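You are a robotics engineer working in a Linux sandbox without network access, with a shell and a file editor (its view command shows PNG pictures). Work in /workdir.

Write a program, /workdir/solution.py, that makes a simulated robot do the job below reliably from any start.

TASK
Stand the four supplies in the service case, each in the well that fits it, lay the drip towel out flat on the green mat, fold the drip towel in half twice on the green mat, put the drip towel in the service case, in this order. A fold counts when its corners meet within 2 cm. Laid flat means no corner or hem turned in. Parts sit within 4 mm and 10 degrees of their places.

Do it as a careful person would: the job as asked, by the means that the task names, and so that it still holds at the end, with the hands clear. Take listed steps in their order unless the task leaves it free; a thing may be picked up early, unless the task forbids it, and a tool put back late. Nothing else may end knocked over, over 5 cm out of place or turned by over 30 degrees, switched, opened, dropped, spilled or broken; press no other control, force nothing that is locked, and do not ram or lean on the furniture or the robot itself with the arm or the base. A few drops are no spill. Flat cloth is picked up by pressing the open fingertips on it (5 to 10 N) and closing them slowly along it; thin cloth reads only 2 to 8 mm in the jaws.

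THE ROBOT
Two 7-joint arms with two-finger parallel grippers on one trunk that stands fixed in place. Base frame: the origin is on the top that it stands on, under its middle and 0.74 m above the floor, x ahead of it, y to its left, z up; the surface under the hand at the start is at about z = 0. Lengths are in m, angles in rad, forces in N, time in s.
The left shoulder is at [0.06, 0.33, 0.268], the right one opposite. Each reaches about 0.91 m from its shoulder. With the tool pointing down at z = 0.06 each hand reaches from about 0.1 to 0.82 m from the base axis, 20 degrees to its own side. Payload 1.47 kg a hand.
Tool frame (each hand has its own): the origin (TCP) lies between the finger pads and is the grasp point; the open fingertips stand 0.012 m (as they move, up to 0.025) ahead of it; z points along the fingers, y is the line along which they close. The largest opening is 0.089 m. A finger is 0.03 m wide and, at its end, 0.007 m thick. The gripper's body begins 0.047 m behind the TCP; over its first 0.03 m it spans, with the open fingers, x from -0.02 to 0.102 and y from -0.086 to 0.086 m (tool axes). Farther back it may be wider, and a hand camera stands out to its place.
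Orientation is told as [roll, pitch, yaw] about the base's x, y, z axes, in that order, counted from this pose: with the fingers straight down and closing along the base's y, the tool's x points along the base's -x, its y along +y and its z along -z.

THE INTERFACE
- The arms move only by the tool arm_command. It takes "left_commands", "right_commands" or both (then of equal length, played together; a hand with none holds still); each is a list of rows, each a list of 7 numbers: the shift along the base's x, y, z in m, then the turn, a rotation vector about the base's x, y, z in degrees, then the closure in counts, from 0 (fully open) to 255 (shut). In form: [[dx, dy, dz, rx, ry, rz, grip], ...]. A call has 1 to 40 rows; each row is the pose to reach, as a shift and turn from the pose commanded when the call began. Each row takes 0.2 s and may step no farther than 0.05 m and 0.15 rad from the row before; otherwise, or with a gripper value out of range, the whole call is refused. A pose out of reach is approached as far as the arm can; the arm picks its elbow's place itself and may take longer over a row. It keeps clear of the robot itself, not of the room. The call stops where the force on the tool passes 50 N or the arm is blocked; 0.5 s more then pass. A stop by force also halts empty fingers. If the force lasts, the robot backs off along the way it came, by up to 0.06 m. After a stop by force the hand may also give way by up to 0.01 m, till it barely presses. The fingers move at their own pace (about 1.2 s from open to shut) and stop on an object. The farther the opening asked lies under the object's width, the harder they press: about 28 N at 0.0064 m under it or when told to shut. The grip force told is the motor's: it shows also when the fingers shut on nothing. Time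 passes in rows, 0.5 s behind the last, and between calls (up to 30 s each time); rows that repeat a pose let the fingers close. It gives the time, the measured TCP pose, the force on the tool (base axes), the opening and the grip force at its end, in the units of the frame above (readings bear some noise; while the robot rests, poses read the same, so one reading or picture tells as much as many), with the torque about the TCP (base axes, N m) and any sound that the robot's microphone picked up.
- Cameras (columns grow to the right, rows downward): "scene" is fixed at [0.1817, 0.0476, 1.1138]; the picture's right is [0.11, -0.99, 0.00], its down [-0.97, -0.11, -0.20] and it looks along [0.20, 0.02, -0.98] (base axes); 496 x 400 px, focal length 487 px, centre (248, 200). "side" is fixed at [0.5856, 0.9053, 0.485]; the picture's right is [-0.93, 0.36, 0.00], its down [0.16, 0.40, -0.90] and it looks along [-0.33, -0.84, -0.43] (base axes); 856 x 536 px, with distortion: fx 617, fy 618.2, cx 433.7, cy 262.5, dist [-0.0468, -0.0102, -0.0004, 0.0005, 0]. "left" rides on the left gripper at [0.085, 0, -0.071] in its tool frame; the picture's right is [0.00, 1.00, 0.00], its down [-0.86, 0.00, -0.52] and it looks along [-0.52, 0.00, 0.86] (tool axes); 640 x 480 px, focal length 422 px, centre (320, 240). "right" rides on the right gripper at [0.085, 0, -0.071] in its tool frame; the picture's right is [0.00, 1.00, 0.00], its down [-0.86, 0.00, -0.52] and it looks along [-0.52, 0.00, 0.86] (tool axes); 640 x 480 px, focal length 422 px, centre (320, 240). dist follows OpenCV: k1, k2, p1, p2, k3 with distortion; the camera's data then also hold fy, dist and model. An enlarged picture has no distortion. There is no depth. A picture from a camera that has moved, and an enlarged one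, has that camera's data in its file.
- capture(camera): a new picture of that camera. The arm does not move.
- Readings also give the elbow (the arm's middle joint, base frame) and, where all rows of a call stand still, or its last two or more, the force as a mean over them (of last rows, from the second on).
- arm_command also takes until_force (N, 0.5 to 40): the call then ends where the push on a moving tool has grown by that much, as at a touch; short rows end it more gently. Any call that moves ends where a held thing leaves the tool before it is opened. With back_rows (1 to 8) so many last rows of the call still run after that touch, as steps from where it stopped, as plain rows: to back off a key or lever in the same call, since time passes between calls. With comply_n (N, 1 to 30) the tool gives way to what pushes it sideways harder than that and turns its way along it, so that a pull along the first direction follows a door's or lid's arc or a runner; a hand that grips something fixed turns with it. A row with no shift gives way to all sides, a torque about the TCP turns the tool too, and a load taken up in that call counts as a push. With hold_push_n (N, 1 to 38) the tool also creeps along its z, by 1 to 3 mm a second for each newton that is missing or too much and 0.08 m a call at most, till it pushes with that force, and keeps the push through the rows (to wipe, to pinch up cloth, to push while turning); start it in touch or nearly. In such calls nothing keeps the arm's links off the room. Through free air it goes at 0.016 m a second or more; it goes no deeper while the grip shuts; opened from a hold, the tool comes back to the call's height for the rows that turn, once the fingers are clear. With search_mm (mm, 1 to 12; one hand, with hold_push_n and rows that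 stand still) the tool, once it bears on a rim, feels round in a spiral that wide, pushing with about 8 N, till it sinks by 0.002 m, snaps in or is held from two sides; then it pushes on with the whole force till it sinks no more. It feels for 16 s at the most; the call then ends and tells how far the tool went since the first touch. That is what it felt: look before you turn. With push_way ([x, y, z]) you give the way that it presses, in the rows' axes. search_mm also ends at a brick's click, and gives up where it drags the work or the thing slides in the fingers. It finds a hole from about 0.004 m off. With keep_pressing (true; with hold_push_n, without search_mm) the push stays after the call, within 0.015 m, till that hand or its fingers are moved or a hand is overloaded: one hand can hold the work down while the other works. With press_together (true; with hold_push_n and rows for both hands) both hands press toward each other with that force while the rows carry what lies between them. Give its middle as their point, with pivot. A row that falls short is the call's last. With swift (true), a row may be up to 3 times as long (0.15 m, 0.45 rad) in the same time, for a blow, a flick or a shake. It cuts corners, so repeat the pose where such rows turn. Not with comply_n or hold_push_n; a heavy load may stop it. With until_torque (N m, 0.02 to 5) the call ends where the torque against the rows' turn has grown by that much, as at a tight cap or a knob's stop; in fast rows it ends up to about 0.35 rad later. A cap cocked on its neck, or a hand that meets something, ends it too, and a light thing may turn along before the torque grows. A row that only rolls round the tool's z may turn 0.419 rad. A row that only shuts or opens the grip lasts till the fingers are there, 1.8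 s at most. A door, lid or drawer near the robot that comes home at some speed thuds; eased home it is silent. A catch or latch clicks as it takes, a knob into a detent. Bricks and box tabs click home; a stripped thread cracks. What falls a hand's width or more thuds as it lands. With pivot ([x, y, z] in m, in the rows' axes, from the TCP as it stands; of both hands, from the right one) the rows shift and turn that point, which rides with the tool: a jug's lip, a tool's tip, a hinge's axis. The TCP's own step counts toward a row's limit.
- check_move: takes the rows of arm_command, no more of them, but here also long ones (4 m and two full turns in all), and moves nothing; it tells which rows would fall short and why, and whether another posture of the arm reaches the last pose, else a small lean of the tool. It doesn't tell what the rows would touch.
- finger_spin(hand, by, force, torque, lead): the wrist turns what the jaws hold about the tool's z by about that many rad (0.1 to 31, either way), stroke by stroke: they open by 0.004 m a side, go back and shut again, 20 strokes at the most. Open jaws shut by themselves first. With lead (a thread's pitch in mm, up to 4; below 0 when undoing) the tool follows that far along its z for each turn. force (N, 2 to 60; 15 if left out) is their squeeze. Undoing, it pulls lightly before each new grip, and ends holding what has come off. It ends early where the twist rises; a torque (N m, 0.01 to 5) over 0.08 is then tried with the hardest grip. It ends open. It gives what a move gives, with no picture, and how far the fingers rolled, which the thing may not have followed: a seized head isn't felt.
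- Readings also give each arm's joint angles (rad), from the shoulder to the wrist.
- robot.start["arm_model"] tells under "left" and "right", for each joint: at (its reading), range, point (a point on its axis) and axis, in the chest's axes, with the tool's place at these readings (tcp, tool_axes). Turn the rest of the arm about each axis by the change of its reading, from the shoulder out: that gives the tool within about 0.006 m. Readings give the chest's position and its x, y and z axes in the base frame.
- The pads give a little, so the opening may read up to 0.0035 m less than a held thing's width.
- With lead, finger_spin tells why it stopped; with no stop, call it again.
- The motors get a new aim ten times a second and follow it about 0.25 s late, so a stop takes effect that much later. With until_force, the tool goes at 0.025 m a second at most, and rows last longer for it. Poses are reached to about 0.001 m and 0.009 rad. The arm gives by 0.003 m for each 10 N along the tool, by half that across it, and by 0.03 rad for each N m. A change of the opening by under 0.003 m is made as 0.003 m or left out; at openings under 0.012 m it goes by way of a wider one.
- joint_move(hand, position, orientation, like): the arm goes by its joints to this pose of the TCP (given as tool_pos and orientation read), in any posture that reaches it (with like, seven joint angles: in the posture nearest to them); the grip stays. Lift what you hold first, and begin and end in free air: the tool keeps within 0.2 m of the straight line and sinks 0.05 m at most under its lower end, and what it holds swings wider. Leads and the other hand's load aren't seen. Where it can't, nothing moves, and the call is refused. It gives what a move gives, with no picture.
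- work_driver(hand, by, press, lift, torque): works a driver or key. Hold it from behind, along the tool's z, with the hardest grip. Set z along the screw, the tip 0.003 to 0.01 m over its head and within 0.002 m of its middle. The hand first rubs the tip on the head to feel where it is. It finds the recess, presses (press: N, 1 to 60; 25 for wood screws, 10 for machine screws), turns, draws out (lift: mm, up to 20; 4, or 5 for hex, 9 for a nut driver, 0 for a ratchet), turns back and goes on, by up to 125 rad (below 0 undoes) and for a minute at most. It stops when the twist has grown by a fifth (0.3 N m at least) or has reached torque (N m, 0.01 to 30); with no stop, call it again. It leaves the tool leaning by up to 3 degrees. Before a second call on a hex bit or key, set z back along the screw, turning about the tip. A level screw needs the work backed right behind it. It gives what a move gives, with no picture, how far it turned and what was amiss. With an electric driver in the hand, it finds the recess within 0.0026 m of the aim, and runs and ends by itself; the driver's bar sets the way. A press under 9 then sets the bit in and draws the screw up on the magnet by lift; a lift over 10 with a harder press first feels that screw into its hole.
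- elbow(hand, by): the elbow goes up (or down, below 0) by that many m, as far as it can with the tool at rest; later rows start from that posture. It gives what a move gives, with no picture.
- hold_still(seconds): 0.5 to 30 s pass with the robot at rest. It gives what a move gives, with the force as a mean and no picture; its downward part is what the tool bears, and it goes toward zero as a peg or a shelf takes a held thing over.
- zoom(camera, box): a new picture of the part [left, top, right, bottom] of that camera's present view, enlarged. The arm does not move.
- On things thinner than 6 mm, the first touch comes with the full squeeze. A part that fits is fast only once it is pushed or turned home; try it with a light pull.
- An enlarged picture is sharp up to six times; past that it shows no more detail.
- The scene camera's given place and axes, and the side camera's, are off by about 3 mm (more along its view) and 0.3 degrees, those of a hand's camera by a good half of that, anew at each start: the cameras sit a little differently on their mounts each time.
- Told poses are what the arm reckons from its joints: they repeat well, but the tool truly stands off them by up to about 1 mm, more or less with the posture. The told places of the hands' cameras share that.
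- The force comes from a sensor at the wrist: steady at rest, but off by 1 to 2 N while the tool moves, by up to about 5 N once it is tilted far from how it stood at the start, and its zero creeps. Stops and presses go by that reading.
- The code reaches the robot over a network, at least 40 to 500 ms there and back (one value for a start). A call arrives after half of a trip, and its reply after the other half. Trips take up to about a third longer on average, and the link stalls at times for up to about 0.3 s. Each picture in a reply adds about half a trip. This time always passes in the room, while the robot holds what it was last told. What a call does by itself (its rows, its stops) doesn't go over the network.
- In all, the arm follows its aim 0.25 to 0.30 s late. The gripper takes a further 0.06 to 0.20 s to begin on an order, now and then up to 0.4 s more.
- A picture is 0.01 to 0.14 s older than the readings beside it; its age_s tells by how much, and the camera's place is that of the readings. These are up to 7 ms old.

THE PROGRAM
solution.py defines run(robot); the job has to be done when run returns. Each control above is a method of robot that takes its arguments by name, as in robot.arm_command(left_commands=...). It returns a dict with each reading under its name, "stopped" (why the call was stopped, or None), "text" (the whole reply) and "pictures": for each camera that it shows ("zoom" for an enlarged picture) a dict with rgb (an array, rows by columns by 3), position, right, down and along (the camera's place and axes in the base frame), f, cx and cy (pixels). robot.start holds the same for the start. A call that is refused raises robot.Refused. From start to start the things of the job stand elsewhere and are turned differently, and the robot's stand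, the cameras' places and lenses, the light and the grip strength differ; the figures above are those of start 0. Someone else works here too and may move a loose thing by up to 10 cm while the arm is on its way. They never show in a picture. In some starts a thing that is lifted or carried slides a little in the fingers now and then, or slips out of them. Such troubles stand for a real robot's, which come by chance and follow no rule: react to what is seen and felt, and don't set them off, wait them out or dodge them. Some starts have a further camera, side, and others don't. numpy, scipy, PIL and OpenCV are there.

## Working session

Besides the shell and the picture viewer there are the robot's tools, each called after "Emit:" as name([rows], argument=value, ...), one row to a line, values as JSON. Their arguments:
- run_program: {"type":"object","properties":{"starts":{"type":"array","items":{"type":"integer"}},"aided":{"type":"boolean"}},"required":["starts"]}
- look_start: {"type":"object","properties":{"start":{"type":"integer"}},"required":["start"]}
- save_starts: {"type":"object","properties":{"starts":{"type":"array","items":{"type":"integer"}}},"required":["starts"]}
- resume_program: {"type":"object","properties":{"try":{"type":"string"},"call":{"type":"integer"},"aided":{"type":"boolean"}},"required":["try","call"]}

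Start 0 reads:
time_s: 0.0
left_tool_pos: [0.5602, 0.3453, 0.2431]
left_orientation: [0.0, -0.002, 0.001]
left_wrist_force: [0.0, 0.0, 0.0]
left_torque: [0.0, 0.0, 0.0]
left_width: 0.0887
left_grip_force: 0.0
left_joint angles: [1.864, -0.84, -1.457, 1.826, -0.838, 1.484, -2.581]
left_elbow: [0.1721, 0.52, 0.4679]
right_tool_pos: [0.4495, -0.1091, 0.2542]
right_orientation: [0.0, 0.0, 0.0]
right_wrist_force: [0.0, 0.0, 0.0]
right_torque: [0.0, 0.0, 0.0]
right_width: 0.0887
right_grip_force: 0.1
right_joint angles: [0.485, -0.089, 0.03, 2.063, 0.003, 1.168, -2.628]
right_elbow: [0.0831, -0.3159, 0.5648]
chest position: [0.0, -0.0001, 0.2679]
chest axes: [[1.0, 0.0, 0.0], [0.0, 1.0, 0.0], [0.0, 0.0, 1.0]]
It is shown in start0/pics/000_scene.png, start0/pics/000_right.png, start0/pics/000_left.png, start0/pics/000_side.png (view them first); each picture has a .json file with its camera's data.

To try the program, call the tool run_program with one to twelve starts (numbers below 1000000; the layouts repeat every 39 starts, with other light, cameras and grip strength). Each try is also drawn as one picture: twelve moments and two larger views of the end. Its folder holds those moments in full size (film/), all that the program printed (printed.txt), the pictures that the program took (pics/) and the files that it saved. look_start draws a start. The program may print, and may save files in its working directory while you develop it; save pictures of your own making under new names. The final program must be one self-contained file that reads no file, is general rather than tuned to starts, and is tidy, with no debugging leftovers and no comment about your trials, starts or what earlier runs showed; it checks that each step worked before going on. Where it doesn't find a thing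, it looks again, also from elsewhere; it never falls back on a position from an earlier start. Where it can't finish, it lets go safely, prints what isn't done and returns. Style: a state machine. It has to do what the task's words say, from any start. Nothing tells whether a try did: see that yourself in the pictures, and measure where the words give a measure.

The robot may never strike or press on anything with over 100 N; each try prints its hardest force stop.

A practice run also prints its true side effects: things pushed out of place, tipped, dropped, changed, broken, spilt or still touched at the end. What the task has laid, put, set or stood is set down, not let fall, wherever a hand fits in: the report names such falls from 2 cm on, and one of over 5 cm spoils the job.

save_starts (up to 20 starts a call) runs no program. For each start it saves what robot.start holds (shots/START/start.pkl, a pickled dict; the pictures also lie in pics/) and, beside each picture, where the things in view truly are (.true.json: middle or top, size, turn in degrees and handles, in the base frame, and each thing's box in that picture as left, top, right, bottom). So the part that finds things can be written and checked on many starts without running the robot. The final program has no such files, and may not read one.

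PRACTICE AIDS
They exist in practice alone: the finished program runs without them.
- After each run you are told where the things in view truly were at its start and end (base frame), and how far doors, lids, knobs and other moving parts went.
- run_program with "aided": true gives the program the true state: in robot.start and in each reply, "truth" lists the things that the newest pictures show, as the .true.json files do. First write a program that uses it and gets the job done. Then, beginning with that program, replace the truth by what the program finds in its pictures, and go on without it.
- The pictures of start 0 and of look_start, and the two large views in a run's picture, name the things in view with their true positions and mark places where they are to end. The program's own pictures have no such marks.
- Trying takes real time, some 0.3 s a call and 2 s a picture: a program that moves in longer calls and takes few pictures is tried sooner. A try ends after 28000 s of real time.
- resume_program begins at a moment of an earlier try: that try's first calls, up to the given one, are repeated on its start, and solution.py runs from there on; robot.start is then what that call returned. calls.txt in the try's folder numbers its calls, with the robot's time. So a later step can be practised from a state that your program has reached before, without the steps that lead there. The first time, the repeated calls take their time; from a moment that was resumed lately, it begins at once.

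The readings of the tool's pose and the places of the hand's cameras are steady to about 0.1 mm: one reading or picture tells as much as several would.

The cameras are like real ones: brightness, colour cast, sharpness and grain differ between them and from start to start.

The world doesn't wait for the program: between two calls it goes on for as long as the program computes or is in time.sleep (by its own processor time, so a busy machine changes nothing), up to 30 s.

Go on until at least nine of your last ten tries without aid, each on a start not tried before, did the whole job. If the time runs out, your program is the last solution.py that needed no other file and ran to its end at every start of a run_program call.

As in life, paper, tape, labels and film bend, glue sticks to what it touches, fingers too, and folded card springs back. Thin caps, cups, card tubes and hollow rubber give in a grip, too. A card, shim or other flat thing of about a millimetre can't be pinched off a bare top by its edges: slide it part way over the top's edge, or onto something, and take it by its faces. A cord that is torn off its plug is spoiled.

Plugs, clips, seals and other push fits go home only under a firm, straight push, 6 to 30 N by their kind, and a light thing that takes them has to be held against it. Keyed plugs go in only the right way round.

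```bash
cd /workdir; ls -laR . | head -50; cat start0/pics/*.json; nproc; free -g; python3 -c "import cv2, scipy, numpy; print(cv2.__version__, scipy.__version__, numpy.__version__)"; python3 --version
```

```text
.:
total 16
drwxr-xr-x  4 agent agent 4096 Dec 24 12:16 .
drwxr-xr-x 22 root  root  4096 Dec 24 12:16 ..
drwxr-xr-x  2 agent agent 4096 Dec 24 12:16 pics
drwxr-xr-x  3 agent agent 4096 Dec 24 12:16 start0

./pics:
total 8
drwxr-xr-x 2 agent agent 4096 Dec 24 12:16 .
drwxr-xr-x 4 agent agent 4096 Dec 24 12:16 ..

./start0:
total 12
drwxr-xr-x 3 agent agent 4096 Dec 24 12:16 .
drwxr-xr-x 4 agent agent 4096 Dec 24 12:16 ..
drwxr-xr-x 2 agent agent 4096 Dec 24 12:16 pics

./start0/pics:
total 1644
drwxr-xr-x 2 agent agent   4096 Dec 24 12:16 .
drwxr-xr-x 3 agent agent   4096 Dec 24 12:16 ..
-rw-r--r-- 1 agent agent    194 Jan  1  1970 000_left.json
-rw-r--r-- 1 agent agent 418618 Jan  1  1970 000_left.png
-rw-r--r-- 1 agent agent    197 Jan  1  1970 000_right.json
-rw-r--r-- 1 agent agent 380400 Jan  1  1970 000_right.png
-rw-r--r-- 1 agent agent    198 Jan  1  1970 000_scene.json
-rw-r--r-- 1 agent agent 284231 Jan  1  1970 000_scene.png
-rw-r--r-- 1 agent agent    276 Jan  1  1970 000_side.json
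-rw-r--r-- 1 agent agent 567659 Jan  1  1970 000_side.png
{"position": [0.475, 0.3455, 0.3134], "right": [-0.002, 1.0, -0.0009], "down": [0.8551, 0.0021, 0.5183], "along": [0.5183, 0.0003, -0.8551], "f": 421.5, "cx": 320.0, "cy": 240.0, "age_s": 0.096}{"position": [0.3656, -0.1094, 0.3246], "right": [-0.0001, 1.0, -0.0017], "down": [0.8556, 0.001, 0.5177], "along": [0.5177, -0.0015, -0.8556], "f": 421.5, "cx": 320.0, "cy": 240.0, "age_s": 0.111}{"position": [0.1817, 0.0476, 1.1138], "right": [0.1079, -0.9942, 0.0], "down": [-0.9746, -0.1058, -0.1976], "along": [0.1964, 0.0213, -0.9803], "f": 487.3, "cx": 248.0, "cy": 200.0, "age_s": 0.105}{"position": [0.5856, 0.9053, 0.485], "right": [-0.9325, 0.3611, 0.0], "down": [0.1564, 0.4038, -0.9014], "along": [-0.3255, -0.8405, -0.433], "f": 617.0, "cx": 433.7, "cy": 262.5, "fy": 618.2, "dist": [-0.0468, -0.0102, -0.0004, 0.0005, 0], "model": "radial", "age_s": 0.094}2
               total        used        free      shared  buff/cache   available
Mem:               3           0           3           0           0           3
Swap:              0           0           0
4.12.0 1.16.1 2.3.5
Python 3.13.15
```

View /workdir/start0/pics/000_scene.png

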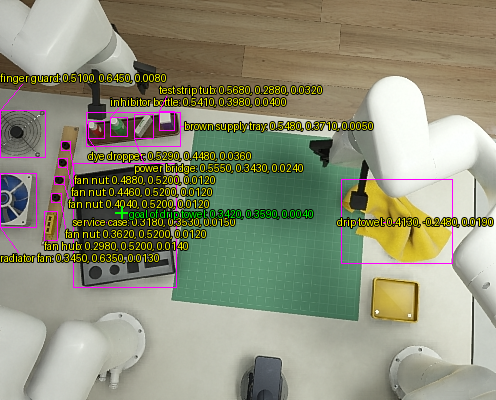

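View /workdir/start0/pics/000_side.png

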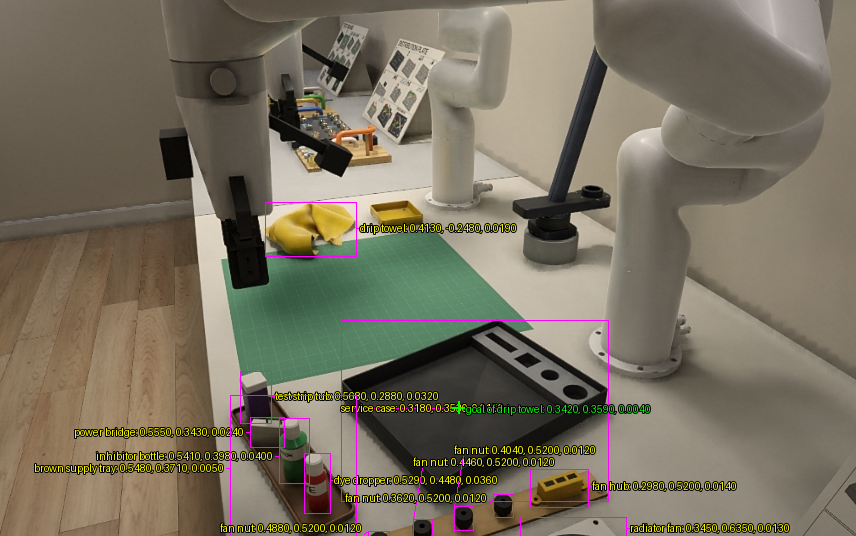

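View /workdir/start0/pics/000_left.png

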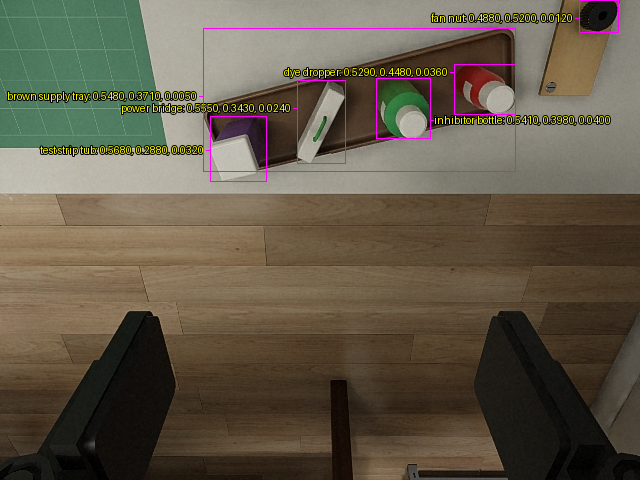

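View /workdir/start0/pics/000_right.png

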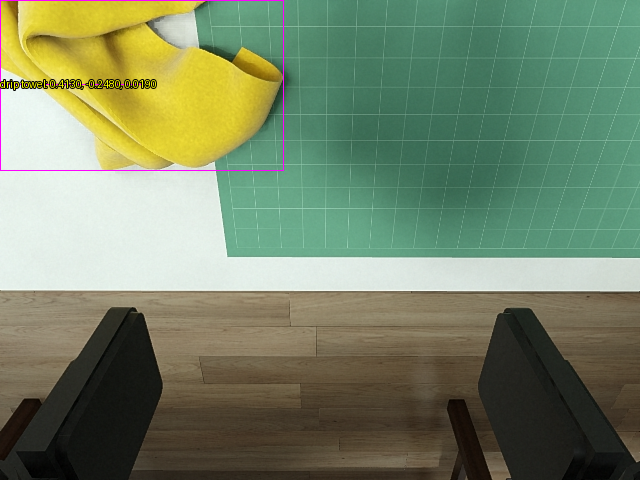

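Emit:
save_starts(starts=[0,1,2,3,4,5,6,7,8,9,10,11,12,13,14,15,16,17,18,19])

```text
shots/0: start.pkl, pics/000_scene.true.json, pics/000_right.true.json, pics/000_left.true.json, pics/000_side.true.json
shots/1: start.pkl, pics/000_scene.true.json, pics/000_right.true.json, pics/000_left.true.json, pics/000_side.true.json
shots/2: start.pkl, pics/000_scene.true.json, pics/000_right.true.json, pics/000_left.true.json, pics/000_side.true.json
shots/3: start.pkl, pics/000_scene.true.json, pics/000_right.true.json, pics/000_left.true.json, pics/000_side.true.json
shots/4: start.pkl, pics/000_scene.true.json, pics/000_right.true.json, pics/000_left.true.json, pics/000_side.true.json
shots/5: start.pkl, pics/000_scene.true.json, pics/000_right.true.json, pics/000_left.true.json, pics/000_side.true.json
shots/6: start.pkl, pics/000_scene.true.json, pics/000_right.true.json, pics/000_left.true.json, pics/000_side.true.json
shots/7: start.pkl, pics/000_scene.true.json, pics/000_right.true.json, pics/000_left.true.json, pics/000_side.true.json
shots/8: start.pkl, pics/000_scene.true.json, pics/000_right.true.json, pics/000_left.true.json, pics/000_side.true.json
shots/9: start.pkl, pics/000_scene.true.json, pics/000_right.true.json, pics/000_left.true.json, pics/000_side.true.json
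shots/10: start.pkl, pics/000_scene.true.json, pics/000_right.true.json, pics/000_left.true.json, pics/000_side.true.json
shots/11: start.pkl, pics/000_scene.true.json, pics/000_right.true.json, pics/000_left.true.json, pics/000_side.true.json
shots/12: start.pkl, pics/000_scene.true.json, pics/000_right.true.json, pics/000_left.true.json, pics/000_side.true.json
shots/13: start.pkl, pics/000_scene.true.json, pics/000_right.true.json, pics/000_left.true.json, pics/000_side.true.json
shots/14: start.pkl, pics/000_scene.true.json, pics/000_right.true.json, pics/000_left.true.json, pics/000_side.true.json
shots/15: start.pkl, pics/000_scene.true.json, pics/000_right.true.json, pics/000_left.true.json, pics/000_side.true.json
shots/16: start.pkl, pics/000_scene.true.json, pics/000_right.true.json, pics/000_left.true.json, pics/000_side.true.json
shots/17: start.pkl, pics/000_scene.true.json, pics/000_right.true.json, pics/000_left.true.json, pics/000_side.true.json
shots/18: start.pkl, pics/000_scene.true.json, pics/000_right.true.json, pics/000_left.true.json, pics/000_side.true.json
shots/19: start.pkl, pics/000_scene.true.json, pics/000_right.true.json, pics/000_left.true.json, pics/000_side.true.json
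```

```bash
cd /workdir; ls shots/0 shots/0/pics; cat shots/0/pics/000_scene.true.json; echo; python3 -c "
import pickle
d=pickle.load(open('shots/0/start.pkl','rb'))
for k,v in d.items():
    if k=='pictures':
        for c,p in v.items(): print(c,{a:(b.shape if a=='rgb' else b) for a,b in p.items()})
    else: print(k,':',v)
"
```

```text
shots/0:
pics
start.pkl

shots/0/pics:
000_left.json
000_left.png
000_left.true.json
000_right.json
000_right.png
000_right.true.json
000_scene.json
000_scene.png
000_scene.true.json
000_side.json
000_side.png
000_side.true.json
{"time_s": 0.0, "things": [{"name": "service case", "centre": [0.318, 0.353, 0.015], "size": [0.204, 0.256, 0.03], "yaw": -75.0, "tilt": 0, "foot_top_z": [0.0, 0.03], "box": [73, 163, 176, 287]}, {"name": "inhibitor bottle", "centre": [0.541, 0.398, 0.04], "size": [0.028, 0.028, 0.071], "yaw": 104.0, "tilt": 0, "foot_top_z": [0.004, 0.075], "box": [110, 117, 127, 136]}, {"name": "dye dropper", "centre": [0.529, 0.448, 0.036], "size": [0.021, 0.021, 0.064], "yaw": 104.0, "tilt": 0, "foot_top_z": [0.004, 0.068], "box": [88, 121, 104, 138]}, {"name": "test strip tub", "centre": [0.568, 0.288, 0.032], "size": [0.025, 0.025, 0.056], "yaw": 104.0, "tilt": 0, "foot_top_z": [0.004, 0.06], "box": [159, 111, 174, 130]}, {"name": "power bridge", "centre": [0.555, 0.343, 0.024], "size": [0.052, 0.012, 0.039], "yaw": 154.0, "tilt": 0, "foot_top_z": [0.004, 0.043], "box": [134, 114, 153, 138]}, {"name": "drip towel", "centre": [0.413, -0.248, 0.019], "corners": [[0.488, -0.264, 0.011], [0.421, -0.136, 0.022], [0.301, -0.282, 0.004], [0.382, -0.396, 0.002]], "top_z": 0.056, "own_corners": [[0.484, -0.247, 0.001], [0.403, -0.164, 0.001], [0.355, -0.176, 0.001], [0.382, -0.396, 0.002]], "lies_open": 0.29, "box": [341, 179, 452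, 263]}, {"name": "green mat", "top": [0.37, 0.015, 0.0], "size": [0.42, 0.42], "yaw": -90.0}, {"name": "service case", "top": [0.342, 0.359, 0.004], "size": [0.196, 0.199], "yaw": -75.0}, {"name": "brown supply tray", "centre": [0.548, 0.371, 0.005], "size": [0.22, 0.056, 0.01], "yaw": 104.0, "tilt": 0, "foot_top_z": [0.0, 0.01], "box": [86, 112, 180, 146]}, {"name": "fan nut", "centre": [0.488, 0.52, 0.012], "size": [0.018, 0.018, 0.016], "yaw": -90.0, "tilt": 0, "foot_top_z": [0.004, 0.02], "box": [61, 141, 70, 150]}, {"name": "fan nut", "centre": [0.446, 0.52, 0.012], "size": [0.018, 0.018, 0.016], "yaw": -90.0, "tilt": 0, "foot_top_z": [0.004, 0.02], "box": [58, 158, 67, 167]}, {"name": "fan nut", "centre": [0.404, 0.52, 0.012], "size": [0.018, 0.018, 0.016], "yaw": -90.0, "tilt": 0, "foot_top_z": [0.004, 0.02], "box": [54, 176, 64, 184]}, {"name": "fan nut", "centre": [0.362, 0.52, 0.012], "size": [0.018, 0.018, 0.016], "yaw": -90.0, "tilt": 0, "foot_top_z": [0.004, 0.02], "box": [51, 193, 61, 202]}, {"name": "finger guard", "centre": [0.51, 0.645, 0.008], "size": [0.117, 0.115, 0.015], "yaw": 95.0, "tilt": 0, "foot_top_z": [0.0, 0.015], "box": [0, 110, 45, 157]}, {"name": "fan hub", "centre": [0.298, 0.52, 0.014], "size": [0.016, 0.064, 0.02], "yaw": 90.0, "tilt": 0, "foot_top_z": [0.004, 0.024], "box": [44, 211, 57, 240]}, {"name": "radiator fan", "centre": [0.345, 0.635, 0.013], "size": [0.12, 0.119, 0.025], "yaw": 94.0, "tilt": 0, "foot_top_z": [0.0, 0.025], "box": [0, 173, 36, 227]}]}
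stopped : None
text : time_s: 0.0
left_tool_pos: [0.5602, 0.3453, 0.2431]
left_orientation: [0.0, -0.002, 0.001]
left_wrist_force: [0.0, 0.0, 0.0]
left_torque: [0.0, 0.0, 0.0]
left_width: 0.0887
left_grip_force: 0.0
left_joint angles: [1.864, -0.84, -1.457, 1.826, -0.838, 1.484, -2.581]
left_elbow: [0.1721, 0.52, 0.4679]
right_tool_pos: [0.4495, -0.1091, 0.2542]
right_orientation: [0.0, 0.0, 0.0]
right_wrist_force: [0.0, 0.0, 0.0]
right_torque: [0.0, 0.0, 0.0]
right_width: 0.0887
right_grip_force: 0.1
right_joint angles: [0.485, -0.089, 0.03, 2.063, 0.003, 1.168, -2.628]
right_elbow: [0.0831, -0.3159, 0.5648]
chest position: [0.0, -0.0001, 0.2679]
chest axes: [[1.0, 0.0, 0.0], [0.0, 1.0, 0.0], [0.0, 0.0, 1.0]]
time_s : 0.0
left_tool_pos : [0.5602, 0.3453, 0.2431]
left_orientation : [0.0, -0.002, 0.001]
left_wrist_force : [0.0, 0.0, 0.0]
left_torque : [0.0, 0.0, 0.0]
left_width : 0.0887
left_grip_force : 0.0
left_joint angles : [1.864, -0.84, -1.457, 1.826, -0.838, 1.484, -2.581]
left_elbow : [0.1721, 0.52, 0.4679]
right_tool_pos : [0.4495, -0.1091, 0.2542]
right_orientation : [0.0, 0.0, 0.0]
right_wrist_force : [0.0, 0.0, 0.0]
right_torque : [0.0, 0.0, 0.0]
right_width : 0.0887
right_grip_force : 0.1
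right_joint angles : [0.485, -0.089, 0.03, 2.063, 0.003, 1.168, -2.628]
right_elbow : [0.0831, -0.3159, 0.5648]
chest position : [0.0, -0.0001, 0.2679]
chest axes : [[1.0, 0.0, 0.0], [0.0, 1.0, 0.0], [0.0, 0.0, 1.0]]
scene {'position': array([0.1817, 0.0476, 1.1138]), 'right': array([ 0.1079, -0.9942,  0.    ]), 'down': array([-0.9746, -0.1058, -0.1976]), 'along': array([ 0.1964,  0.0213, -0.9803]), 'f': 487.3, 'cx': 248.0, 'cy': 200.0, 'age_s': 0.105, 'rgb': (400, 496, 3)}
right {'position': array([ 0.3656, -0.1094,  0.3246]), 'right': array([-1.0e-04,  1.0e+00, -1.7e-03]), 'down': array([0.8556, 0.001 , 0.5177]), 'along': array([ 0.5177, -0.0015, -0.8556]), 'f': 421.5, 'cx': 320.0, 'cy': 240.0, 'age_s': 0.111, 'rgb': (480, 640, 3)}
left {'position': array([0.475 , 0.3455, 0.3134]), 'right': array([-2.e-03,  1.e+00, -9.e-04]), 'down': array([0.8551, 0.0021, 0.5183]), 'along': array([ 5.183e-01,  3.000e-04, -8.551e-01]), 'f': 421.5, 'cx': 320.0, 'cy': 240.0, 'age_s': 0.096, 'rgb': (480, 640, 3)}
side {'position': array([0.5856, 0.9053, 0.485 ]), 'right': array([-0.9325,  0.3611,  0.    ]), 'down': array([ 0.1564,  0.4038, -0.9014]), 'along': array([-0.3255, -0.8405, -0.433 ]), 'f': 617.0, 'cx': 433.7, 'cy': 262.5, 'fy': 618.2, 'dist': array([-0.0468, -0.0102, -0.0004,  0.0005,  0.    ]), 'model': 'radial', 'age_s': 0.094, 'rgb': (536, 856, 3)}
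arm_model : {'left': {'at': [1.86436, -0.83933, -1.4577, 1.82596, -0.83741, 1.48266, -2.58117], 'range': [[-3.05433, 3.05433], [-2.02458, 2.05949], [-3.05433, 3.05433], [-0.05236, 3.15905], [-3.05433, 3.05433], [-1.65806, 3.10669], [-3.05433, 3.05433]], 'point': [[0.06, 0.33, 0.0], [0.06, 0.33, 0.0], [0.1231, 0.5387, 0.1957], [0.1719, 0.5199, 0.2002], [0.4956, 0.3855, 0.2219], [0.4956, 0.3855, 0.2219], [0.5601, 0.3452, 0.125]], 'axis': [[0.0, 0.0, -1.0], [0.9572, -0.2893, 0.0], [-0.2153, -0.7124, -0.668], [0.3, 0.6027, -0.7395], [-0.8449, 0.5278, 0.0874], [0.5299, 0.8481, 0.0008], [-0.0009, -0.0004, 1.0]], 'slides': [False, False, False, False, False, False, False], 'tcp': [0.5603, 0.3453, -0.0248], 'tool_axes': [[-1.0, -0.002, -0.0009], [-0.002, 1.0, 0.0004], [0.0009, 0.0004, -1.0]]}, 'right': {'at': [0.48433, -0.08849, 0.03002, 2.06315, 0.00279, 1.16675, -2.62864], 'range': [[-3.05433, 3.05433], [-2.02458, 2.05949], [-3.05433, 3.05433], [-0.05236, 3.15905], [-3.05433, 3.05433], [-1.65806, 3.10669], [-3.05433, 3.05433]], 'point': [[0.06, -0.33, 0.0], [0.06, -0.33, 0.0], [0.0371, -0.3421, 0.2919], [0.0826, -0.3163, 0.2965], [0.3834, -0.1466, 0.2332], [0.3834, -0.1466, 0.2332], [0.4496, -0.1093, 0.1362]], 'axis': [[0.0, 0.0, 1.0], [-0.4657, 0.885, 0.0], [-0.0782, -0.0412, 0.9961], [-0.4919, 0.8707, -0.0026], [0.8011, 0.4514, -0.3931], [-0.4909, 0.8712, -0.0001], [0.0001, 0.0, -1.0]], 'slides': [False, False, False, False, False, False, False], 'tcp': [0.4496, -0.1093, -0.0136], 'tool_axes': [[-1.0, -0.0001, -0.0001], [-0.0001, 1.0, 0.0], [0.0001, 0.0, -1.0]]}}
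```

Emit:
save_starts(starts=[20,21,22,23,24,25,26,27,28,29,30,31,32,33,34,35,36,37,38,39])

```text
shots/20: start.pkl, pics/000_scene.true.json, pics/000_right.true.json, pics/000_left.true.json, pics/000_side.true.json
shots/21: start.pkl, pics/000_scene.true.json, pics/000_right.true.json, pics/000_left.true.json, pics/000_side.true.json
shots/22: start.pkl, pics/000_scene.true.json, pics/000_right.true.json, pics/000_left.true.json, pics/000_side.true.json
shots/23: start.pkl, pics/000_scene.true.json, pics/000_right.true.json, pics/000_left.true.json, pics/000_side.true.json
shots/24: start.pkl, pics/000_scene.true.json, pics/000_right.true.json, pics/000_left.true.json, pics/000_side.true.json
shots/25: start.pkl, pics/000_scene.true.json, pics/000_right.true.json, pics/000_left.true.json, pics/000_side.true.json
shots/26: start.pkl, pics/000_scene.true.json, pics/000_right.true.json, pics/000_left.true.json, pics/000_side.true.json
shots/27: start.pkl, pics/000_scene.true.json, pics/000_right.true.json, pics/000_left.true.json, pics/000_side.true.json
shots/28: start.pkl, pics/000_scene.true.json, pics/000_right.true.json, pics/000_left.true.json, pics/000_side.true.json
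shots/29: start.pkl, pics/000_scene.true.json, pics/000_right.true.json, pics/000_left.true.json, pics/000_side.true.json
shots/30: start.pkl, pics/000_scene.true.json, pics/000_right.true.json, pics/000_left.true.json, pics/000_side.true.json
shots/31: start.pkl, pics/000_scene.true.json, pics/000_right.true.json, pics/000_left.true.json, pics/000_side.true.json
shots/32: start.pkl, pics/000_scene.true.json, pics/000_right.true.json, pics/000_left.true.json, pics/000_side.true.json
shots/33: start.pkl, pics/000_scene.true.json, pics/000_right.true.json, pics/000_left.true.json, pics/000_side.true.json
shots/34: start.pkl, pics/000_scene.true.json, pics/000_right.true.json, pics/000_left.true.json, pics/000_side.true.json
shots/35: start.pkl, pics/000_scene.true.json, pics/000_right.true.json, pics/000_left.true.json, pics/000_side.true.json
shots/36: start.pkl, pics/000_scene.true.json, pics/000_right.true.json, pics/000_left.true.json, pics/000_side.true.json
shots/37: start.pkl, pics/000_scene.true.json, pics/000_right.true.json, pics/000_left.true.json, pics/000_side.true.json
shots/38: start.pkl, pics/000_scene.true.json, pics/000_right.true.json, pics/000_left.true.json, pics/000_side.true.json
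shots/39: start.pkl, pics/000_scene.true.json, pics/000_right.true.json, pics/000_left.true.json, pics/000_side.true.json
```

```bash
cd /workdir; mkdir -p dev; cat > dev/mont.py <<'E'
import sys, cv2, numpy as np
def mont(ims, cols, out, labels=None, size=None):
    if size is None: size=(max(i.shape[1] for i in ims), max(i.shape[0] for i in ims))
    w,h=size
    rows=(len(ims)+cols-1)//cols
    M=np.zeros((rows*h,cols*w,3),np.uint8)
    for k,i in enumerate(ims):
        s=min(w/i.shape[1],h/i.shape[0])
        if s!=1: i=cv2.resize(i,None,fx=s,fy=s,interpolation=cv2.INTER_AREA if s<1 else cv2.INTER_CUBIC)
        i=i[:h,:w].copy()
        if labels: cv2.putText(i,str(labels[k]),(4,16),0,0.55,(0,0,255),2)
        r,c=divmod(k,cols)
        M[r*h:r*h+i.shape[0],c*w:c*w+i.shape[1]]=i
    cv2.imwrite(out,M)
if __name__=='__main__':
    out=sys.argv[1]; cols=int(sys.argv[2]); w,h=map(int,sys.argv[3].split('x'))
    fs=sys.argv[4:]
    mont([cv2.imread(f) for f in fs],cols,out,[f.split('/')[-1][:-4] if 'shots' not in f else f.split('/')[1] for f in fs],(w,h))
E
python3 dev/mont.py dev/m0.png 4 496x400 $(for i in $(seq 0 11); do echo shots/$i/pics/000_scene.png; done)
```

```text
(no output)
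```

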